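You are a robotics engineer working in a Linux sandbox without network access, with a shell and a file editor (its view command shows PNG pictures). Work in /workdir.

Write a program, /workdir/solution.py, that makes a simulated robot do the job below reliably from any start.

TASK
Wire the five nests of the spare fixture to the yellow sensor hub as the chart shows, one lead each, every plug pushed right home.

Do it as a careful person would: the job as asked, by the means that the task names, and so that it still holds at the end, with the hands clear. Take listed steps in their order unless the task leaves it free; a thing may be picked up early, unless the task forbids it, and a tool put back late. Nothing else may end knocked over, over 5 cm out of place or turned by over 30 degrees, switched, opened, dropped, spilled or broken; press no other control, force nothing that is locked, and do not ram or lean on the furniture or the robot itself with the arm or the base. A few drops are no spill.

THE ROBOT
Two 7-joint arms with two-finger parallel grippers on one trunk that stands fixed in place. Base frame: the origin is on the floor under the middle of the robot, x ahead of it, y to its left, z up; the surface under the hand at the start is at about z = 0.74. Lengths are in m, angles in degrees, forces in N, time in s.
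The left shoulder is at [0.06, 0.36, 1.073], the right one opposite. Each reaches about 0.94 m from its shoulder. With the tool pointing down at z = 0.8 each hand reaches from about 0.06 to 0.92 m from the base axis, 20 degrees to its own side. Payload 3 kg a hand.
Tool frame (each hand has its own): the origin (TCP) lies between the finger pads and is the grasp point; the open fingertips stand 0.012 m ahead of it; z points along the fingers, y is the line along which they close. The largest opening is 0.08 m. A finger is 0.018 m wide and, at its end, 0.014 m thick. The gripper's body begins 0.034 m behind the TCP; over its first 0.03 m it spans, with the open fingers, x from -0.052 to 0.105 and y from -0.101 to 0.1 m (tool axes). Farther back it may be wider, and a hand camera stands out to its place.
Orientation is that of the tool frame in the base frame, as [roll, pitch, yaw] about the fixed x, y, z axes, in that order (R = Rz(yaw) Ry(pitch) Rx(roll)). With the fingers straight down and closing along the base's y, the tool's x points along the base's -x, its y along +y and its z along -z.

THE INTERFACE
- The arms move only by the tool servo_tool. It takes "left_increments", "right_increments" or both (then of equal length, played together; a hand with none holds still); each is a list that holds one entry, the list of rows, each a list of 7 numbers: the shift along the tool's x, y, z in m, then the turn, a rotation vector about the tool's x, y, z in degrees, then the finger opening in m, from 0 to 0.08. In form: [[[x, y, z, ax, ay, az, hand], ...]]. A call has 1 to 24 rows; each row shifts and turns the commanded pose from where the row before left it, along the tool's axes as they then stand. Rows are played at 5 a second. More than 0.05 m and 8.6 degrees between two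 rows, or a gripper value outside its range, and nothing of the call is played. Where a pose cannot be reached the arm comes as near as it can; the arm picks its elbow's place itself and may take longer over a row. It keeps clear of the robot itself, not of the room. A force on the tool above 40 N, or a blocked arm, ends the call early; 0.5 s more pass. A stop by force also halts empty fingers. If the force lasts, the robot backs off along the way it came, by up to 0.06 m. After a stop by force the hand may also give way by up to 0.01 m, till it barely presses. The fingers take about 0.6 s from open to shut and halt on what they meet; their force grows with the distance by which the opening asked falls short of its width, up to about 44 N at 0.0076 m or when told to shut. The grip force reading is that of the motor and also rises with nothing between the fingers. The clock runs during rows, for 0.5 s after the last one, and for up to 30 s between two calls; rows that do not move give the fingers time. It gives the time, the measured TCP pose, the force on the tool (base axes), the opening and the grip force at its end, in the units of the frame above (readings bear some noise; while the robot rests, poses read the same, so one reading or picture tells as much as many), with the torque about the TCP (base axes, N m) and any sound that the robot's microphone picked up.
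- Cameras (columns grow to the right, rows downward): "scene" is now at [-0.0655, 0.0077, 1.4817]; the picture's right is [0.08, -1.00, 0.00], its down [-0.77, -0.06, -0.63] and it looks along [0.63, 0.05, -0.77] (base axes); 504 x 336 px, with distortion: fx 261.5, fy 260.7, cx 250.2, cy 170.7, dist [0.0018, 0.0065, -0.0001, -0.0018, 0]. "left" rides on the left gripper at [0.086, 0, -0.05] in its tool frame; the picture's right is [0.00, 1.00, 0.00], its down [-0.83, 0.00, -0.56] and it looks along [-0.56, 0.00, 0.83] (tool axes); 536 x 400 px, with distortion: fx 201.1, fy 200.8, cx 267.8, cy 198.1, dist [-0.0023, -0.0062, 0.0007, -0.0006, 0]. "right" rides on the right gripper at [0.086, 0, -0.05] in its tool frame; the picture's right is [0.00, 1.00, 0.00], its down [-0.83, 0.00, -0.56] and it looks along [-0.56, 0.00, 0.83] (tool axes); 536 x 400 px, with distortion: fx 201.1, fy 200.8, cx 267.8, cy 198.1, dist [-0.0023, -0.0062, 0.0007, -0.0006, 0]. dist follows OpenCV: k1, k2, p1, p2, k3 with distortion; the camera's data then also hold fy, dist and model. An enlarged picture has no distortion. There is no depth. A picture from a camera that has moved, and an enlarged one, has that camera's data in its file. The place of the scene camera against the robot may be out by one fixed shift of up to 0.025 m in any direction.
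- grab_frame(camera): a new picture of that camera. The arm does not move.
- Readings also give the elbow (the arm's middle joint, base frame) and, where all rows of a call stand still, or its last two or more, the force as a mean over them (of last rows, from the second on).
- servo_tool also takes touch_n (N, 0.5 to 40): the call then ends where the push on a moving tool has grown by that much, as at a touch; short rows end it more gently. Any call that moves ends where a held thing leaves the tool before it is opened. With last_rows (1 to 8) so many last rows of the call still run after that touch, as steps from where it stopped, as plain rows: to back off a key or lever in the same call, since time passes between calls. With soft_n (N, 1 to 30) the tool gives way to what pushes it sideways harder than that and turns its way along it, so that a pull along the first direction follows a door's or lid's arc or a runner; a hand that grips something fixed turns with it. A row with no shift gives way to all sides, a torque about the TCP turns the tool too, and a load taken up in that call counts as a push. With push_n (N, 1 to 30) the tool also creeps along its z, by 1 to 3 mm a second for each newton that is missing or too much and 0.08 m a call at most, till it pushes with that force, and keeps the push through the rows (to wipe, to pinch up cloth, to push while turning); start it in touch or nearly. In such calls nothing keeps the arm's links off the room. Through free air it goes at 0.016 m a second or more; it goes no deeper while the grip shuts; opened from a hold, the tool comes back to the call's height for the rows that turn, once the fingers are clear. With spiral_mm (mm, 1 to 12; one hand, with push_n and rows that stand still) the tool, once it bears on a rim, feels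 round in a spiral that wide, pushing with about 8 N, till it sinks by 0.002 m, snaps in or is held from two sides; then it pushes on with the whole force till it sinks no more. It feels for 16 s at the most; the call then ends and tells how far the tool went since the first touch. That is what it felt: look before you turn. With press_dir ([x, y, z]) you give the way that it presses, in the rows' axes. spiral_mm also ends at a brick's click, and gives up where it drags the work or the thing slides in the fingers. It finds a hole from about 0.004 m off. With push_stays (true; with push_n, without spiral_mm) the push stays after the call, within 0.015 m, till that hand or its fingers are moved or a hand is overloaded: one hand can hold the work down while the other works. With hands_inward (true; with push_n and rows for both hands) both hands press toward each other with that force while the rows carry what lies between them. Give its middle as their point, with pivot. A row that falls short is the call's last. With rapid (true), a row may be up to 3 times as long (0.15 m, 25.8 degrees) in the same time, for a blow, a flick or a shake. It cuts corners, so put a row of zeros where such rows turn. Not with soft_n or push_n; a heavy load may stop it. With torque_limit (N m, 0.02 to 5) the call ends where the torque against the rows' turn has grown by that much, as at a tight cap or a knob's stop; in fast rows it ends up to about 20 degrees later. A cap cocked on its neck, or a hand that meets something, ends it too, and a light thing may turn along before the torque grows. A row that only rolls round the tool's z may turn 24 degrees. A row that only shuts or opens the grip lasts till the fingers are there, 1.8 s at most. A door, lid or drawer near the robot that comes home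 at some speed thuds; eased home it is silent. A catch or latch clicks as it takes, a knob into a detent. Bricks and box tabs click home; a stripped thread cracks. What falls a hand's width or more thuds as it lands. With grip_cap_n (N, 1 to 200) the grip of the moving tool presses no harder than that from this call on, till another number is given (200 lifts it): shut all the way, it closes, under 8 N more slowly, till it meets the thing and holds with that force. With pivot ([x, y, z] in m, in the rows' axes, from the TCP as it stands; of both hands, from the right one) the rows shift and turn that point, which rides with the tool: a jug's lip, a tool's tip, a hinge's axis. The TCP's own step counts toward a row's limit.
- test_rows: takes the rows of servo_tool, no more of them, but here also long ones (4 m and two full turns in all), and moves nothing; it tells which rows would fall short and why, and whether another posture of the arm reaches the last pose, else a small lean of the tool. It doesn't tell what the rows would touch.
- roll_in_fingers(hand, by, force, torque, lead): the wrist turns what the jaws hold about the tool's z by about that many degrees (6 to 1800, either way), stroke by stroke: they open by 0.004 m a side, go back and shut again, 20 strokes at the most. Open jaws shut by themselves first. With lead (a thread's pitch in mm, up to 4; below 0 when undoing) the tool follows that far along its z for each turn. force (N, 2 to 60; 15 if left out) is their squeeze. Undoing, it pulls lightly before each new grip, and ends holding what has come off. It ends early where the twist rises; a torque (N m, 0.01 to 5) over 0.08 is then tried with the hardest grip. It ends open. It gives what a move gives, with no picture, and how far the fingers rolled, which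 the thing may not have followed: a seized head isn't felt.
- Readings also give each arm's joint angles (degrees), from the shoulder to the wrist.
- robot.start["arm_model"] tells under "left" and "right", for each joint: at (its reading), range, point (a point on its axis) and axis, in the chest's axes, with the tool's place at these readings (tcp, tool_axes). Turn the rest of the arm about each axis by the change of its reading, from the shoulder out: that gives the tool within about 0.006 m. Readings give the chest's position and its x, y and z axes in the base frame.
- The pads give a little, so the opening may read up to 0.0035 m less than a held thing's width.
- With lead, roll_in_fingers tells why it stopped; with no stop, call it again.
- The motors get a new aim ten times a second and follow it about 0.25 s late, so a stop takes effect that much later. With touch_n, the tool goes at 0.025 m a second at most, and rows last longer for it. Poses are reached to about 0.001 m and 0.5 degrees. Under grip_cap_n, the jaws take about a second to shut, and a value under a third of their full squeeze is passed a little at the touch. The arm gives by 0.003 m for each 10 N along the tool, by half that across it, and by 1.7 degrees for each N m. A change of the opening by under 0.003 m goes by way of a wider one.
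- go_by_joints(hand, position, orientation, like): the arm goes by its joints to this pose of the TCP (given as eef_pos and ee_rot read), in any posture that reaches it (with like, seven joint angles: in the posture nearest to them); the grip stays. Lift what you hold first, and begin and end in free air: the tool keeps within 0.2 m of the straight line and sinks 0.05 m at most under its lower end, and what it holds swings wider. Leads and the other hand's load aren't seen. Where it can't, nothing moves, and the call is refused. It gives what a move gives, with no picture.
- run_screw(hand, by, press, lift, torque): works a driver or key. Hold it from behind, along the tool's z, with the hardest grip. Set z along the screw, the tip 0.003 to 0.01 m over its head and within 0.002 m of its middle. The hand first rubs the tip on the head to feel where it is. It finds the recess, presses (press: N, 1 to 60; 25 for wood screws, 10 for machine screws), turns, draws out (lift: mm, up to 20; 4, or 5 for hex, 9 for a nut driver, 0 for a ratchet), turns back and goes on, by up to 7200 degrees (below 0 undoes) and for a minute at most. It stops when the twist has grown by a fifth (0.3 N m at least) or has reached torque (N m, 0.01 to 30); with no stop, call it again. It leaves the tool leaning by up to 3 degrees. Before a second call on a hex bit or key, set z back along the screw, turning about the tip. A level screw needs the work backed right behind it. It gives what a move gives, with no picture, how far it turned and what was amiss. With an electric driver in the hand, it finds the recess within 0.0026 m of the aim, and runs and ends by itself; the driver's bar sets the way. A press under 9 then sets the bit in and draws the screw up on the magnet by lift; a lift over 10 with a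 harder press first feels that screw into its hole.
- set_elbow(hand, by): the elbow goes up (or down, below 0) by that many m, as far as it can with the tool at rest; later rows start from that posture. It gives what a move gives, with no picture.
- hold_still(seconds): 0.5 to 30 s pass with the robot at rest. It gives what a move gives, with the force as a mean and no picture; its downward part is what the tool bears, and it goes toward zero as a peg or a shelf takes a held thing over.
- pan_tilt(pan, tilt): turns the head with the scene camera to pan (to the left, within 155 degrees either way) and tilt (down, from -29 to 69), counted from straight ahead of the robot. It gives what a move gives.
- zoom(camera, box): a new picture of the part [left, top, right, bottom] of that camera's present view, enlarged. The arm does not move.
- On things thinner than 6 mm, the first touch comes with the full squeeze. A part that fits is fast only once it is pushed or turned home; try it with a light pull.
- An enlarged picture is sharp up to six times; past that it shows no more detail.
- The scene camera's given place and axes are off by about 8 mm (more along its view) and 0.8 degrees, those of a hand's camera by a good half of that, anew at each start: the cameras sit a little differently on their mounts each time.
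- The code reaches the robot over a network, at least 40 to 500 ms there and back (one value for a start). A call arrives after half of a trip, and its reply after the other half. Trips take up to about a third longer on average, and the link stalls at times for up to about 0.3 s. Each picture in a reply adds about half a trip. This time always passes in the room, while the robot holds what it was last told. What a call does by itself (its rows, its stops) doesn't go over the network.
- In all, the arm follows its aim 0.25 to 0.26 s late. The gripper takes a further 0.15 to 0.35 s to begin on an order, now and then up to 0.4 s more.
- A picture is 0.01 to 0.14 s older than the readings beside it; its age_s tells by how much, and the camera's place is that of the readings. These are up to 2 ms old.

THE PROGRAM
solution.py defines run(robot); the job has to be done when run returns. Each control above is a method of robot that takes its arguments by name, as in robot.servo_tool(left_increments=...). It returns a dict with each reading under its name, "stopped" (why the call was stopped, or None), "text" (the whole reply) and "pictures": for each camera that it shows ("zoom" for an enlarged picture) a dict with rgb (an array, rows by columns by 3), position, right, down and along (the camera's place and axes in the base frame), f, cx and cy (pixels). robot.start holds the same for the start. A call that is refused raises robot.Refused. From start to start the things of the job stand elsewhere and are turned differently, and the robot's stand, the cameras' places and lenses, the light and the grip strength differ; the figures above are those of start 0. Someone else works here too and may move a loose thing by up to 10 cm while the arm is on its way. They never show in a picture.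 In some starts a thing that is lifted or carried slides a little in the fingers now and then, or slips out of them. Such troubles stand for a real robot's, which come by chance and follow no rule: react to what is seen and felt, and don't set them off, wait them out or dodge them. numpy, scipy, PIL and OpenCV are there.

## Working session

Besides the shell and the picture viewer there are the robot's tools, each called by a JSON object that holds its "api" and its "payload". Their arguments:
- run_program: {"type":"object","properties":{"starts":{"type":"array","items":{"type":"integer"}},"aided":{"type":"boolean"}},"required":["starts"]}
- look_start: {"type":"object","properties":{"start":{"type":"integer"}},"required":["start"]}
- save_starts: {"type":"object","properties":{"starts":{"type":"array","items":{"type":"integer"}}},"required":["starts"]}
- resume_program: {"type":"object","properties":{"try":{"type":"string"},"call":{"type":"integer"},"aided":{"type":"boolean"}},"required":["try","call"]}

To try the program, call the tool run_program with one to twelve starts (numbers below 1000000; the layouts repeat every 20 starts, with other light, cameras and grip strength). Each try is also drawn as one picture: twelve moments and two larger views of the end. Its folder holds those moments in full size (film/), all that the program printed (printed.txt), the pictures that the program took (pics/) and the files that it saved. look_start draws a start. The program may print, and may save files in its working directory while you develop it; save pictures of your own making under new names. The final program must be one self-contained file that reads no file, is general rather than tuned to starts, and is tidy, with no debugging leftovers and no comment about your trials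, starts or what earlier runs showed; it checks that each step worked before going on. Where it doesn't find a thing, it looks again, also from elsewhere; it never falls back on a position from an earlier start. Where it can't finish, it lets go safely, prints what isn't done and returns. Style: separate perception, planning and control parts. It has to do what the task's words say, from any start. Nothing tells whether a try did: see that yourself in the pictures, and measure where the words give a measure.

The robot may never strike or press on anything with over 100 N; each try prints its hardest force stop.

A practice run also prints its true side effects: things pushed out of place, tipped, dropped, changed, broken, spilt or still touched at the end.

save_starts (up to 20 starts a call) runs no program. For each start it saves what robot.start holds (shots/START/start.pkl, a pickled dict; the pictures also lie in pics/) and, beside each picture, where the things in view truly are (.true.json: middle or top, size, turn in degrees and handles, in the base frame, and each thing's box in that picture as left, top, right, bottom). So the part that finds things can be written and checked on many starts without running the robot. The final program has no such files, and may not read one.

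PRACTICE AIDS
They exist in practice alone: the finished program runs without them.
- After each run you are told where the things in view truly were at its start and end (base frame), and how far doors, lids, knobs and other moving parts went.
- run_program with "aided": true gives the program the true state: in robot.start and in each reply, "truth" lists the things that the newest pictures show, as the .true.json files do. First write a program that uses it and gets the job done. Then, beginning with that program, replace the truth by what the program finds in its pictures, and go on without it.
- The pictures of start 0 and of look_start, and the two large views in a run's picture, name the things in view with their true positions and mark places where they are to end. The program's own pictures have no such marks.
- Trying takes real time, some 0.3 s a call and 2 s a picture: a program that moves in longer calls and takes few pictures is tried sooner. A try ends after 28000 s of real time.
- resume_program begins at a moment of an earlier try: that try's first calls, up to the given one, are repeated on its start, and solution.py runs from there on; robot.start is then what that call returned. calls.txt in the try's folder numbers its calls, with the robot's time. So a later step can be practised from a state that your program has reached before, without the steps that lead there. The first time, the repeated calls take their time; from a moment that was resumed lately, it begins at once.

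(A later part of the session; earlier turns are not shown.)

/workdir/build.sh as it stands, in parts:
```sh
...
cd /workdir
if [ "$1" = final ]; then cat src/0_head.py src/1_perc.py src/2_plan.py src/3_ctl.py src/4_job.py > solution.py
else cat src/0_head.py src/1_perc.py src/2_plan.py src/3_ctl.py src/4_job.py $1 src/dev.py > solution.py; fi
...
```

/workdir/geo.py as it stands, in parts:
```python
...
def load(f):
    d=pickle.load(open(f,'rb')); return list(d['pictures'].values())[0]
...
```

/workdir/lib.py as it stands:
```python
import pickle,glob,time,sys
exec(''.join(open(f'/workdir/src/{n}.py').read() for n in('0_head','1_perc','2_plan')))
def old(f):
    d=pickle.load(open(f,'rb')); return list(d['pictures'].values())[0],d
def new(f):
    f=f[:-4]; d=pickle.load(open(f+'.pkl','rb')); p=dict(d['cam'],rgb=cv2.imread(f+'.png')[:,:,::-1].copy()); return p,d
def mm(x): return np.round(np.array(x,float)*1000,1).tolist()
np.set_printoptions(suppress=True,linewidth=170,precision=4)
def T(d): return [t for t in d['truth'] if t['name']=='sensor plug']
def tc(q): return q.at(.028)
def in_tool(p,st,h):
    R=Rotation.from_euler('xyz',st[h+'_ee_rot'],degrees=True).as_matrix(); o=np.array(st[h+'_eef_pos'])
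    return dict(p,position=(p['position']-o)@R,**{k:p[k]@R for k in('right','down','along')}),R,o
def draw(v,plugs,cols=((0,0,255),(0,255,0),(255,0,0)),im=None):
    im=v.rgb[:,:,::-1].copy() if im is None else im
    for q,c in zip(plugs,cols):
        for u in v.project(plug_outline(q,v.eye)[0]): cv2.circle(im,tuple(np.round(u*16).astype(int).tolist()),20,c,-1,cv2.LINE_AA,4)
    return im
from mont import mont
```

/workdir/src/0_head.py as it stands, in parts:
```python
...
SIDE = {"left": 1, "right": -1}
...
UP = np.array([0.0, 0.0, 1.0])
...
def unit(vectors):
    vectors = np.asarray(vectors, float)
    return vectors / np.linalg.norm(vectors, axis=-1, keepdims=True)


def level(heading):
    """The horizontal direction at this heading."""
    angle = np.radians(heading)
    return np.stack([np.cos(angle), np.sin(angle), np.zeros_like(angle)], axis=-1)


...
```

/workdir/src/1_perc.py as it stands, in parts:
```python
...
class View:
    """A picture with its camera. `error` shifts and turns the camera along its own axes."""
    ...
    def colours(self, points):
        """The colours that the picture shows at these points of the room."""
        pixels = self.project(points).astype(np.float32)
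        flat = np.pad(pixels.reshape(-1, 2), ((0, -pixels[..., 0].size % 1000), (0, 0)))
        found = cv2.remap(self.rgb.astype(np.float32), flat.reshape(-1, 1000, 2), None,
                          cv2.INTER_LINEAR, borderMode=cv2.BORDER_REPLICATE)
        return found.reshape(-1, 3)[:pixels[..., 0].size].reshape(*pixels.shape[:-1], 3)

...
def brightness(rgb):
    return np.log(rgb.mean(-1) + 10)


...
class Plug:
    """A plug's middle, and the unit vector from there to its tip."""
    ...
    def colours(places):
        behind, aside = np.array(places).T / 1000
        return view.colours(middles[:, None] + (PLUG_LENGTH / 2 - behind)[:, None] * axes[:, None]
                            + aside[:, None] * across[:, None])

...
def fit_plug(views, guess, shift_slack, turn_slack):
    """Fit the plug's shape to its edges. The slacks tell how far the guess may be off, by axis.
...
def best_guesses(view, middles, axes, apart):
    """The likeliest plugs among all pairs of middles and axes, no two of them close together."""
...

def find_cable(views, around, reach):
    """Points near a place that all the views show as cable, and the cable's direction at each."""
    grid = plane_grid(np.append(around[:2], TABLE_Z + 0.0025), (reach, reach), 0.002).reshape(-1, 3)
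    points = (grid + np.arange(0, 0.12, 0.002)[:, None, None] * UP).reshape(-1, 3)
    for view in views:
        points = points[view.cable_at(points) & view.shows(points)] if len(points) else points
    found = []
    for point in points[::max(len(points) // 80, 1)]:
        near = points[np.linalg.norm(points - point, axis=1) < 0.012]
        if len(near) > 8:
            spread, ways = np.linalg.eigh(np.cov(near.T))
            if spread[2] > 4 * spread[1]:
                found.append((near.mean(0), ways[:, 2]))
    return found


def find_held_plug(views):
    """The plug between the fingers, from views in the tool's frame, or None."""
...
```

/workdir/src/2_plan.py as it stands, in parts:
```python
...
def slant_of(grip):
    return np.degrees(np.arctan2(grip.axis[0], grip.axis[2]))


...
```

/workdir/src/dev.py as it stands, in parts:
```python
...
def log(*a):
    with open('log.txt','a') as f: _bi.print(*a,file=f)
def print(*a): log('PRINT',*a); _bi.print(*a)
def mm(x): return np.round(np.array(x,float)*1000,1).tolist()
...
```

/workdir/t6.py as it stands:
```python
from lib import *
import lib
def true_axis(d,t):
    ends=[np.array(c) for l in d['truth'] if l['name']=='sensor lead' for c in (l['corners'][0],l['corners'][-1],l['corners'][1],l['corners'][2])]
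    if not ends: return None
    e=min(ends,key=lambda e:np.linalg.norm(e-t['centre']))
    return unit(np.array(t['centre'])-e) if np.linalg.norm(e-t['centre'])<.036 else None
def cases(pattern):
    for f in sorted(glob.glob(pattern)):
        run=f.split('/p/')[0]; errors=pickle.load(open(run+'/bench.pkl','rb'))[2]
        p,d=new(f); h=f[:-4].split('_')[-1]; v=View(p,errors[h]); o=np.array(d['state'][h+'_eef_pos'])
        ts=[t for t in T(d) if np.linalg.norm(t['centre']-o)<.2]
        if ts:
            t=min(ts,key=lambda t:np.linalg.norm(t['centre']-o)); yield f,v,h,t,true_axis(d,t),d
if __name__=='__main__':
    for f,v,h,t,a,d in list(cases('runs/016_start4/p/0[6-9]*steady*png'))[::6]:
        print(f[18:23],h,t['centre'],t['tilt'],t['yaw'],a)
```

View /workdir/tmp/m.png

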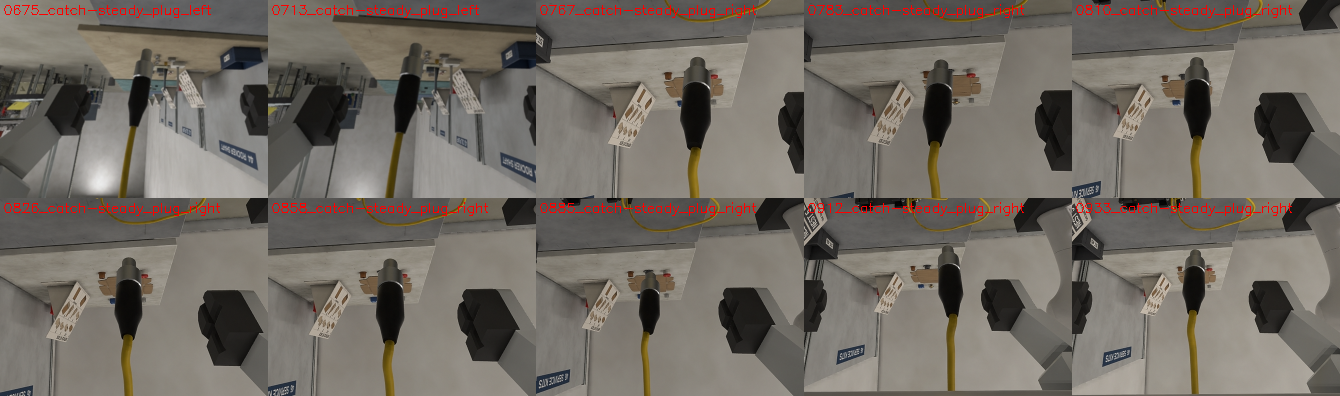

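```bash
cd /workdir; cat > t7.py <<'E'
from t6 import *
def find_hanging_plug(view, around, reach, tilts=(-32,-16,0,20), slack=12):
    distance = np.linalg.norm(around - view.eye)
    ahead = unit(around - view.eye)
    across = unit(np.cross(ahead, UP))
    spread = np.arange(-reach, reach, 0.002)
    rays = unit(ahead * distance + spread[:, None, None] * across + spread[:, None] * np.cross(across, ahead))
    rays = rays.reshape(-1, 3)
    rays = rays[brightness(view.colours(view.eye + rays)) < np.log(70)]
    depths = np.geomspace(max(distance - reach, 0.06), distance + reach + 0.04, 11)
    middles = view.eye + (depths[:, None, None] * rays).reshape(-1, 3)
    axes = unit([tilt * across - UP for tilt in np.arange(-0.6, 0.61, 0.15)])
    for guess in best_guesses(view, middles, axes, 0.03)[:4]:
        fits = [fit_plug([view], tilted(guess, view.eye, tilt), (0.02, 0.02, 0.02), [slack]*3) for tilt in tilts]
        plug, share = max(fits, key=lambda fit: fit[1])
        if share > 0.5:
            return plug, [round(f[1],2) for f in fits]
    return None, None
def tilted(plug, eye, angle):
    """The plug that looks as long from `eye`, but has its tip turned toward it by this angle."""
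    sight = plug.middle - eye
    axis = Rotation.from_rotvec(angle * unit(np.cross(sight, plug.axis)), degrees=True).apply(plug.axis)
    return Plug(eye + sight * np.linalg.norm(np.cross(axis, sight)) / np.linalg.norm(np.cross(plug.axis, sight)), axis)
if __name__=='__main__':
    rng=np.random.default_rng(0)
    C=list(cases('runs/016_start4/p/0[6-9]*steady*png'))[::3]+list(cases('runs/016_start[018]*/p/*steady*png'))[::9]
    for f,v,h,t,a,d in C:
        t0=time.time(); q,sh=find_hanging_plug(v,np.array(t['centre'])+rng.normal(0,.006,3),.035); dt=time.time()-t0
        ahead=level(-80*SIDE[h])
        if q is None: print(f[10:25],'None',t['tilt']); continue
        print(f[10:25],h,'err',mm(tc(q)-t['centre']),'tilt',t['tilt'],'fit %.0f'%np.degrees(np.arccos(-q.axis[2])),'away %.0f'%np.degrees(np.arctan2(q.axis@ahead,-q.axis[2])),sh,'%.2f'%dt)
E
python3 t7.py
```

```text
tart4/p/0675_ca left err [-0.5, -2.5, -0.4] tilt 12 fit 10 away 9 [np.float64(0.98), np.float64(1.0), np.float64(1.0), np.float64(0.98)] 0.17
tart4/p/0692_ca left err [-0.3, -2.1, -0.4] tilt 13 fit 11 away 10 [np.float64(0.57), np.float64(0.98), np.float64(1.0), np.float64(1.0)] 0.20
tart4/p/0709_ca left err [-0.1, -1.7, 0.0] tilt 13 fit 12 away 11 [np.float64(0.98), np.float64(0.98), np.float64(0.98), np.float64(0.98)] 0.15
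tart4/p/0726_ca left err [-0.0, -1.7, -0.3] tilt 13 fit 12 away 11 [np.float64(0.98), np.float64(0.98), np.float64(0.98), np.float64(0.98)] 0.16
tart4/p/0743_ca left err [-0.6, -1.5, -0.2] tilt 13 fit 12 away 11 [np.float64(0.98), np.float64(0.98), np.float64(0.98), np.float64(0.95)] 0.19
tart4/p/0765_ca right err [-0.1, 0.7, -0.6] tilt 34 fit 35 away 34 [np.float64(0.88), np.float64(0.88), np.float64(0.52), np.float64(0.42)] 0.15
tart4/p/0771_ca right err [-2.7, -0.6, -0.4] tilt 37 fit 37 away 36 [np.float64(0.9), np.float64(0.92), np.float64(0.92), np.float64(0.57)] 0.16
tart4/p/0777_ca right err [0.1, -1.0, -0.4] tilt 36 fit 34 away 33 [np.float64(0.62), np.float64(0.92), np.float64(0.62), np.float64(0.48)] 0.16
tart4/p/0783_ca right err [-1.0, -1.7, -0.2] tilt 36 fit 35 away 34 [np.float64(0.92), np.float64(0.92), np.float64(0.92), np.float64(0.55)] 0.16
tart4/p/0789_ca right err [-0.6, 2.7, -1.9] tilt 36 fit 31 away 30 [np.float64(0.7), np.float64(0.7), np.float64(0.85), np.float64(0.55)] 0.14
tart4/p/0806_ca right err [-4.3, -21.3, -0.7] tilt 36 fit 34 away 32 [np.float64(0.57), np.float64(0.55), np.float64(0.35), np.float64(0.48)] 0.15
tart4/p/0812_ca right err [-1.5, 2.4, -2.4] tilt 35 fit 23 away 22 [np.float64(0.85), np.float64(0.85), np.float64(0.85), np.float64(0.48)] 0.15
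tart4/p/0818_ca right err [-1.5, 0.1, -0.2] tilt 37 fit 35 away 34 [np.float64(0.9), np.float64(0.9), np.float64(0.85), np.float64(0.55)] 0.13
tart4/p/0824_ca right err [-1.4, 8.7, -4.0] tilt 36 fit 15 away 13 [np.float64(0.7), np.float64(0.78), np.float64(0.78), np.float64(0.4)] 0.14
tart4/p/0841_ca right err [2.1, -22.9, -0.6] tilt 36 fit 33 away 33 [np.float64(0.55), np.float64(0.45), np.float64(0.35), np.float64(0.5)] 0.15
tart4/p/0847_ca right err [-1.8, 2.5, -2.9] tilt 36 fit 24 away 23 [np.float64(0.55), np.float64(0.55), np.float64(0.85), np.float64(0.57)] 0.18
tart4/p/0858_ca right err [-1.6, 0.7, -1.6] tilt 36 fit 29 away 28 [np.float64(0.88), np.float64(0.9), np.float64(0.9), np.float64(0.57)] 0.16
tart4/p/0864_ca right err [-0.7, -0.5, -0.4] tilt 36 fit 36 away 35 [np.float64(0.52), np.float64(0.98), np.float64(0.85), np.float64(0.57)] 0.16
tart4/p/0870_ca right err [-1.7, -11.1, -3.9] tilt 36 fit 21 away 20 [np.float64(0.48), np.float64(0.48), np.float64(0.57), np.float64(0.48)] 0.16
tart4/p/0887_ca right err [-2.6, -0.9, -0.0] tilt 39 fit 39 away 38 [np.float64(0.92), np.float64(0.92), np.float64(0.8), np.float64(0.4)] 0.14
tart4/p/0893_ca right err [-0.4, 2.5, -2.4] tilt 35 fit 23 away 22 [np.float64(0.78), np.float64(0.75), np.float64(0.75), np.float64(0.45)] 0.14
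tart4/p/0910_ca right err [-1.1, 0.1, -0.4] tilt 38 fit 40 away 39 [np.float64(0.88), np.float64(0.85), np.float64(0.78), np.float64(0.4)] 0.14
tart4/p/0916_ca right err [-2.5, -0.6, -0.4] tilt 38 fit 35 away 35 [np.float64(0.98), np.float64(0.85), np.float64(0.35), np.float64(0.4)] 0.14
tart4/p/0927_ca right err [-0.7, 0.2, -0.2] tilt 35 fit 35 away 34 [np.float64(0.88), np.float64(0.95), np.float64(0.9), np.float64(0.42)] 0.27
tart4/p/0933_ca right err [-0.7, 1.0, -0.9] tilt 36 fit 33 away 32 [np.float64(0.42), np.float64(0.45), np.float64(0.9), np.float64(0.4)] 0.14
tart4/p/0944_ca right err [-1.1, 1.6, -1.4] tilt 36 fit 31 away 30 [np.float64(0.48), np.float64(0.48), np.float64(0.98), np.float64(0.52)] 0.17
tart4/p/0960_ca right err [-1.5, 0.3, -0.2] tilt 39 fit 37 away 36 [np.float64(0.9), np.float64(0.88), np.float64(0.98), np.float64(0.45)] 0.14
tart4/p/0966_ca right err [-1.6, -1.7, 0.6] tilt 33 fit 33 away 32 [np.float64(0.98), np.float64(0.95), np.float64(0.95), np.float64(0.42)] 0.15
tart4/p/0972_ca right err [-2.3, -10.4, -3.3] tilt 37 fit 22 away 21 [np.float64(0.57), np.float64(0.48), np.float64(0.5), np.float64(0.48)] 0.15
tart0/p/0067_ca right err [0.2, 0.3, 0.1] tilt 2 fit 1 away 0 [np.float64(1.0), np.float64(0.98), np.float64(0.98), np.float64(0.98)] 0.14
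tart0/p/0101_ca left err [-0.4, -1.8, 0.1] tilt 2 fit 2 away 1 [np.float64(1.0), np.float64(1.0), np.float64(1.0), np.float64(1.0)] 0.15
tart0/p/0204_ca right err [-0.1, -0.3, -0.5] tilt 2 fit 1 away -1 [np.float64(1.0), np.float64(1.0), np.float64(1.0), np.float64(1.0)] 0.17
tart0/p/0345_ca right err [-0.2, 2.6, 0.2] tilt 0 fit 5 away 5 [np.float64(0.75), np.float64(0.75), np.float64(0.8), np.float64(0.57)] 0.17
tart0/p/0363_ca right err [-0.4, -0.4, 0.2] tilt 3 fit 3 away 2 [np.float64(0.45), np.float64(0.98), np.float64(0.92), np.float64(0.8)] 0.14
tart0/p/0397_ca right err [-1.3, 11.3, -1.9] tilt 5 fit 3 away -1 [np.float64(0.75), np.float64(0.78), np.float64(0.82), np.float64(0.75)] 0.17
tart0/p/0513_ca left err [0.8, -5.4, 0.3] tilt 3 fit 3 away 2 [np.float64(0.75), np.float64(0.75), np.float64(0.95), np.float64(0.75)] 0.18
tart0/p/0531_ca left err [0.9, -1.1, 0.0] tilt 1 fit 1 away 1 [np.float64(1.0), np.float64(1.0), np.float64(1.0), np.float64(1.0)] 0.18
tart0/p/0695_ca right err [0.5, 0.2, -0.5] tilt 9 fit 7 away -7 [np.float64(0.5), np.float64(0.98), np.float64(0.95), np.float64(0.95)] 0.15
tart13/p/0087_c left err [1.0, -9.5, 0.5] tilt 2 fit 20 away 20 [np.float64(0.72), np.float64(0.68), np.float64(0.7), np.float64(0.7)] 0.18
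tart13/p/0105_c left err [2.5, 2.4, 0.2] tilt 2 fit 2 away 2 [np.float64(0.52), np.float64(1.0), np.float64(1.0), np.float64(0.78)] 0.17
tart13/p/0133_c left err [3.2, 5.4, -0.8] tilt 3 fit 2 away 2 [np.float64(0.45), np.float64(1.0), np.float64(1.0), np.float64(0.7)] 0.16
tart13/p/0162_c left err [3.1, -1.0, -0.1] tilt 3 fit 4 away 4 [np.float64(0.95), np.float64(0.95), np.float64(0.95), np.float64(0.95)] 0.18
tart13/p/0180_c left err [0.7, -1.6, 0.3] tilt 2 fit 2 away 1 [np.float64(0.88), np.float64(0.98), np.float64(0.98), np.float64(0.98)] 0.18
tart13/p/0307_c right err [-1.0, -3.5, 0.7] tilt 3 fit 2 away 1 [np.float64(0.57), np.float64(0.92), np.float64(0.92), np.float64(0.75)] 0.19
tart13/p/0424_c right err [1.5, -5.3, -0.7] tilt 1 fit 1 away -1 [np.float64(1.0), np.float64(1.0), np.float64(1.0), np.float64(0.8)] 0.17
tart13/p/0442_c right err [0.2, 0.0, -0.0] tilt 3 fit 2 away -2 [np.float64(1.0), np.float64(1.0), np.float64(1.0), np.float64(1.0)] 0.16
tart8/p/0097_ca left err [0.1, -0.3, 0.6] tilt 2 fit 2 away 1 [np.float64(0.42), np.float64(0.95), np.float64(0.95), np.float64(0.95)] 0.19
tart8/p/0195_ca left err [0.8, 0.1, 0.1] tilt 2 fit 2 away -0 [np.float64(0.98), np.float64(1.0), np.float64(1.0), np.float64(1.0)] 0.16
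tart8/p/0229_ca right err [-0.4, 1.2, 1.0] tilt 3 fit 3 away 2 [np.float64(1.0), np.float64(0.98), np.float64(0.98), np.float64(0.98)] 0.17
tart8/p/0364_ca right err [-1.0, 0.2, 0.2] tilt 4 fit 16 away 15 [np.float64(0.88), np.float64(0.72), np.float64(0.75), np.float64(0.8)] 0.15
tart8/p/0382_ca right err [-1.2, 1.7, 0.7] tilt 4 fit 5 away 2 [np.float64(0.98), np.float64(0.98), np.float64(0.98), np.float64(0.98)] 0.17
tart8/p/0533_ca left err [-0.1, 0.2, 0.8] tilt 5 fit 4 away -4 [np.float64(0.45), np.float64(1.0), np.float64(1.0), np.float64(1.0)] 0.17
```

```bash
cd /workdir; ls shots | head -30 | tr '\n' ' '; python3 - <<'E'
import json,glob,numpy as np
f=sorted(glob.glob('shots/0/pics/*scene*.true.json'))[0]
d=json.load(open(f)); 
things=d if isinstance(d,list) else d.get('things',d)
for t in things:
    if 'plug' not in t['name'] and 'lead' not in t['name']: print({k:v for k,v in t.items() if k!='box'})
E
grep -h BENCH runs/016*/log.txt; grep -h "CAL" runs/016*/log.txt | cut -c1-70
for r in 0 4 8 13; do grep -A1 "HANG" runs/016_start$r/log.txt | grep -B1 "^#" | grep HANG | awk '{print $3,$4,$5}' | tr -d '[],' | awk '{printf "(%d %d %d) ",$1,$2,$3}' | cut -c1-500; echo; done
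```

```text
0 1 10 11 12 13 14 15 16 17 18 19 2 3 4 5 6 7 8 9  BENCH [[707.5, 279.0, 740.0], [850.3, -133.6, 740.0]] [-22.0, -0.3, 0.2]
 BENCH [[806.7, 34.8, 740.0], [939.4, -380.2, 740.0]] [-11.0, -10.1, 9.2]
 BENCH [[918.0, 256.8, 740.0], [774.4, -161.9, 740.0]] [11.0, -21.0, 18.8]
 BENCH [[767.1, 371.3, 740.0], [814.5, -70.8, 740.0]] [19.0, 3.0, -2.3]
 CAL ([[518.5, 10.2, 774.3], [433.6, 20.0, 774.2]], {'left': ([2.8, -3
 CAL ([[618.6, -90.1, 773.7], [533.5, -80.1, 773.8]], {'left': ([-0.7,
 CAL ([[567.7, -90.7, 773.4], [482.5, -80.7, 773.4]], {'left': ([5.6, 
 CAL ([[567.3, 10.8, 774.5], [482.5, 20.8, 774.8]], {'left': ([-3.4, -
(503 293 966) (501 284 970) (474 229 1055) (471 245 1056) (505 285 973) (503 278 976) (475 194 1053) (472 249 1050) (508 -295 973) (506 -282 978) (458 -217 1060) (465 -255 1060) (502 -284 1013) (490 -290 1016) (510 285 974) (508 278 977) (482 195 1054) (474 250 1053) (515 -305 977) (512 -290 982) (476 -224 1061) (464 -253 1061) 

(518 233 960) (553 244 960) (549 282 951) (554 243 960) (558 252 956) (555 244 960) (529 227 1054) (520 211 1052) (551 244 976) (549 236 980) (530 186 1038) (529 214 1037) (553 -264 974) (551 -248 980) (524 -197 1056) (517 -216 1057) (550 254 976) (549 247 980) (505 208 1054) (520 217 1054) (524 -237 997) (524 -223 1002) (525 -239 995) (525 -224 1001) (525 -238 995) (525 -224 1001) (526 -241 994) (525 -225 1000) (526 -237 996) (526 -225 1000) (510 -223 1070) (0 0 0) (519 -223 1069) (518 -193 106

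(551 254 976) (550 247 979) (524 171 1056) (521 213 1055) (553 -258 975) (551 -246 981) (520 -205 1058) (512 -214 1058) (549 -259 952) (547 -243 961) (524 -232 1038) (526 -213 1039) (557 257 972) (555 250 974) (523 251 1003) (526 257 1005) (548 253 976) (546 244 980) (529 162 1042) (528 215 1040) 

(602 228 965) (598 210 972) (561 142 1051) (572 177 1050) (579 189 1050) (571 178 1050) (578 180 1049) (569 176 1050) (601 -216 975) (600 -209 978) (565 -124 1058) (562 -174 1057) (603 -212 959) (602 -207 962) (575 -177 1055) (566 -170 1056) 
```

```bash
cd /workdir; cp -r src src_016; python3 - <<'E'
import re
s=open('src/1_perc.py').read()
a=s.index('def find_hanging_plug'); b=s.index('def find_cable')
s=s[:a]+'''def tilted(plug, eye, angle):
    """The plug that looks as long from `eye`, but is tilted toward it by this angle."""
    sight = plug.middle - eye
    axis = Rotation.from_rotvec(angle * unit(np.cross(sight, plug.axis)), degrees=True).apply(plug.axis)
    scale = np.linalg.norm(np.cross(axis, sight)) / np.linalg.norm(np.cross(plug.axis, sight))
    return Plug(eye + scale * sight, axis)


def best_fit(views, guesses, shift_slack, turn_slack):
    return max((fit_plug(views, guess, shift_slack, turn_slack) for guess in guesses), key=lambda fit: fit[1])


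def find_hanging_plug(view, around, reach, tilt_slack):
    """The plug that hangs, tip down, near a place, or None. A bent cable makes it hang crooked."""
    distance = np.linalg.norm(around - view.eye)
    ahead = unit(around - view.eye)
    across = unit(np.cross(ahead, UP))
    spread = np.arange(-reach, reach, 0.002)
    rays = unit(ahead * distance + spread[:, None, None] * across + spread[:, None] * np.cross(across, ahead))
    rays = rays.reshape(-1, 3)
    rays = rays[brightness(view.colours(view.eye + rays)) < np.log(70)]
    depths = np.geomspace(max(distance - reach, 0.06), distance + reach + 0.04, 11)
    middles = view.eye + (depths[:, None, None] * rays).reshape(-1, 3)
    axes = unit([tilt * across - UP for tilt in np.linspace(-0.6, 0.6, 9)])
    slacks = [0.02] * 3, [tilt_slack] * 3
    for guess in best_guesses(view, middles, axes, 0.03)[:4]:
        plug, _ = best_fit([view], [tilted(guess, view.eye, n * tilt_slack) for n in (0, -1.3, -2.6, 1.5)], *slacks)
        plug, share = fit_plug([view], plug, *slacks)
        if share > 0.5 and np.linalg.norm(plug.middle - around) < 1.4 * reach:
            return plug
    return None


'''+s[b:]
open('src/1_perc.py','w').write(s)
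E
cat > t8.py <<'E'
from t6 import *
rng=np.random.default_rng(0)
for name,pat,reach,slack,noise in(('far','runs/016_start*/p/*_catch_[lr]*png',.09,4,.025),('far','runs/016_start*/p/*_catch_[lr]*png',.09,10,.025),('near','runs/016_start*/p/*steady*png',.04,12,.006)):
    E=[];A=[];bad=[];t0=time.time();C=list(cases(pat))
    for f,v,h,t,a,d in C:
        q=find_hanging_plug(v,np.array(t['centre'])+rng.normal(0,noise,3),reach,slack)
        if q is None: bad.append(f[14:24]); continue
        E.append(np.linalg.norm(tc(q)-t['centre'])*1000); A.append(abs(np.degrees(np.arccos(-q.axis[2]))-t['tilt']))
    print(name,slack,len(C),'none',bad,'err',np.percentile(E,[50,75,90,97,100]).round(1),'tilt',np.percentile(A,[50,75,90,97,100]).round(1),(time.time()-t0)/len(C))
E
python3 t8.py
cat > t9.py <<'E'
from t6 import *
def run(fn):
    for f in sorted(glob.glob('runs/01[56]_start*/p/*in_fingers*png')):
        run=f.split('/p/')[0]; errors=pickle.load(open(run+'/bench.pkl','rb'))[2]
        p,d=new(f); h=f[:-4].split('_')[-1]; p,R,o=in_tool(p,d['state'],h); v=View(p,errors[h])
        if not T(d): continue
        t=min(T(d),key=lambda t:np.linalg.norm(t['centre']-o)); c=(t['centre']-o)@R
        if np.linalg.norm(c)>.04: continue
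        ax=np.array([*(np.sin(np.radians(t['tilt']))*level(t['yaw']+90))[:2],-np.cos(np.radians(t['tilt']))])@R
        q=fn([v]); yield f,q,c,np.degrees(np.arctan2(ax[0],ax[2])),t['tilt'],R
if __name__=='__main__':
    t0=time.time(); out=list(run(find_held_plug)); print((time.time()-t0)/len(out),len(out))
    E=[]
    for f,q,c,sl,tilt,R in out:
        e=q and np.linalg.norm(tc(q)-c)*1000; E.append(e or 0)
        if q is None or e>3 or tilt>8: print(f[5:22],q and (mm(tc(q)),round(slant_of(q))),'true',mm(c),round(sl),tilt)
    print(np.percentile(E,[50,75,90,97,100]))
E
python3 t9.py
```

```text
far 4 46 none [] err [13.2 16.8 19.6 29.6 32.8] tilt [ 5.9  9.2 24.1 25.8 29.6] 0.34255372959634534
far 10 46 none [] err [12.8 15.7 19.9 20.9 30.3] tilt [ 6.3  9.6 16.9 20.2 27.7] 0.34777374889539636
near 12 371 none [] err [ 1.7  3.1  7.2 15.4 33.9] tilt [ 0.6  1.4 11.3 19.1 27.5] 0.17466068717668642
0.17371674871792758 137
015_start0/p/0244 ([8.4, 0.8, 6.9], 34) true [4.2, -0.5, 8.3] 28 2
015_start0/p/0529 ([6.6, 0.0, 12.9], 36) true [6.7, 0.0, 12.3] 22 11
015_start0/p/0532 ([6.1, -0.0, 12.6], 36) true [6.4, 0.1, 11.5] 22 11
016_start0/p/0127 ([6.3, 0.5, 9.4], 29) true [3.4, 0.2, 10.6] 27 0
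016_start0/p/0130 ([7.7, 0.5, 8.5], 34) true [3.8, 0.2, 10.2] 27 0
016_start0/p/0719 ([7.4, 0.7, 8.4], 34) true [6.6, 0.3, 8.1] 30 9
016_start0/p/0722 ([7.2, 0.6, 8.6], 33) true [5.9, -0.3, 8.4] 30 9
016_start0/p/0743 ([6.0, 0.2, 11.5], 20) true [2.3, 0.4, 15.7] 25 3
016_start4/p/0105 ([-6.8, 0.2, 15.6], 25) true [-8.1, -1.2, 16.4] 23 9
016_start4/p/0330 ([9.9, 0.3, 8.7], 35) true [4.6, 0.5, 10.9] 27 1
016_start4/p/0463 ([8.5, 0.3, 8.9], 37) true [1.2, -0.1, 12.2] 27 1
016_start4/p/0684 ([0.6, 0.4, 16.0], 31) true [-4.3, 1.1, 17.5] 18 13
016_start4/p/0701 ([9.3, 0.2, 10.7], 45) true [-4.2, 0.8, 16.8] 18 13
016_start4/p/0718 ([8.5, -0.1, 11.1], 44) true [-5.5, 0.9, 17.0] 19 12
016_start4/p/0735 ([-4.8, 0.2, 15.9], 17) true [-4.8, 0.4, 15.5] 19 12
016_start4/p/0752 ([1.4, -0.1, 15.2], 32) true [-4.3, 0.6, 16.3] 18 13
016_start4/p/0796 ([-2.0, 1.5, 6.1], -2) true [-3.2, 0.5, 6.6] -5 34
016_start4/p/0831 ([5.3, 1.3, 4.8], 6) true [-5.9, -0.4, 6.4] -8 37
016_start4/p/0875 ([-3.8, 1.2, 6.3], -2) true [-5.1, 0.3, 6.9] -5 34
016_start4/p/0902 ([0.5, 1.4, 6.6], 3) true [-0.3, 0.6, 7.2] 0 29
016_start4/p/0979 ([0.1, 1.0, 8.2], 2) true [-0.6, 0.1, 7.8] -2 31
016_start8/p/0274 ([9.5, 0.6, 8.7], 34) true [6.1, -0.2, 10.9] 25 3
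[ 1.0909  1.5684  2.7451  5.8528 15.2597]
```

```bash
cd /workdir; cat > t10.py <<'E'
from t6 import *
ims=[]
for n in ('016_start0/p/0130','016_start4/p/0330','016_start4/p/0463','016_start4/p/0701','016_start4/p/0752','016_start8/p/0274'):
    f=glob.glob('runs/'+n+'*png')[0]
    run=f.split('/p/')[0]; errors=pickle.load(open(run+'/bench.pkl','rb'))[2]
    p,d=new(f); h=f[:-4].split('_')[-1]; p,R,o=in_tool(p,d['state'],h); v=View(p,errors[h])
    t=min(T(d),key=lambda t:np.linalg.norm(t['centre']-o)); c=(t['centre']-o)@R
    ax=np.array([*(np.sin(np.radians(t['tilt']))*level(t['yaw']+90))[:2],-np.cos(np.radians(t['tilt']))])@R
    tr=Plug(c-.001*ax,ax); q=find_held_plug([v]); q2,s2=fit_plug([v],tr,(0.01, 0.002, 0.01), (3, 12, 3))
    print(n,mm(tc(q)),round(slant_of(q)),fit_plug([v],q,(0.01, 0.002, 0.01), (3, 12, 3))[1],'from truth',mm(tc(q2)),round(slant_of(q2)),s2,'true',mm(c))
    ims.append(draw(v,[q,q2])[:,130:400])
cv2.imwrite('tmp/m.png',np.hstack(ims))
E
python3 t10.py
```

```text
016_start0/p/0130 [7.7, 0.5, 8.5] 34 0.75 from truth [4.4, 0.5, 9.9] 28 0.725 true [3.8, 0.2, 10.2]
016_start4/p/0330 [9.9, 0.3, 8.7] 35 0.9 from truth [6.6, 0.1, 10.2] 30 0.85 true [4.6, 0.5, 10.9]
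016_start4/p/0463 [8.5, 0.3, 8.9] 37 0.7 from truth [8.5, 0.3, 9.0] 37 0.7 true [1.2, -0.1, 12.2]
016_start4/p/0701 [9.3, 0.2, 10.7] 45 0.7 from truth [-4.6, 0.5, 17.2] 16 0.95 true [-4.2, 0.8, 16.8]
016_start4/p/0752 [1.4, -0.1, 15.2] 32 0.725 from truth [-4.1, 0.1, 17.1] 16 0.875 true [-4.3, 0.6, 16.3]
016_start8/p/0274 [9.5, 0.6, 8.7] 34 0.95 from truth [8.0, 0.6, 9.5] 31 0.9 true [6.1, -0.2, 10.9]
```

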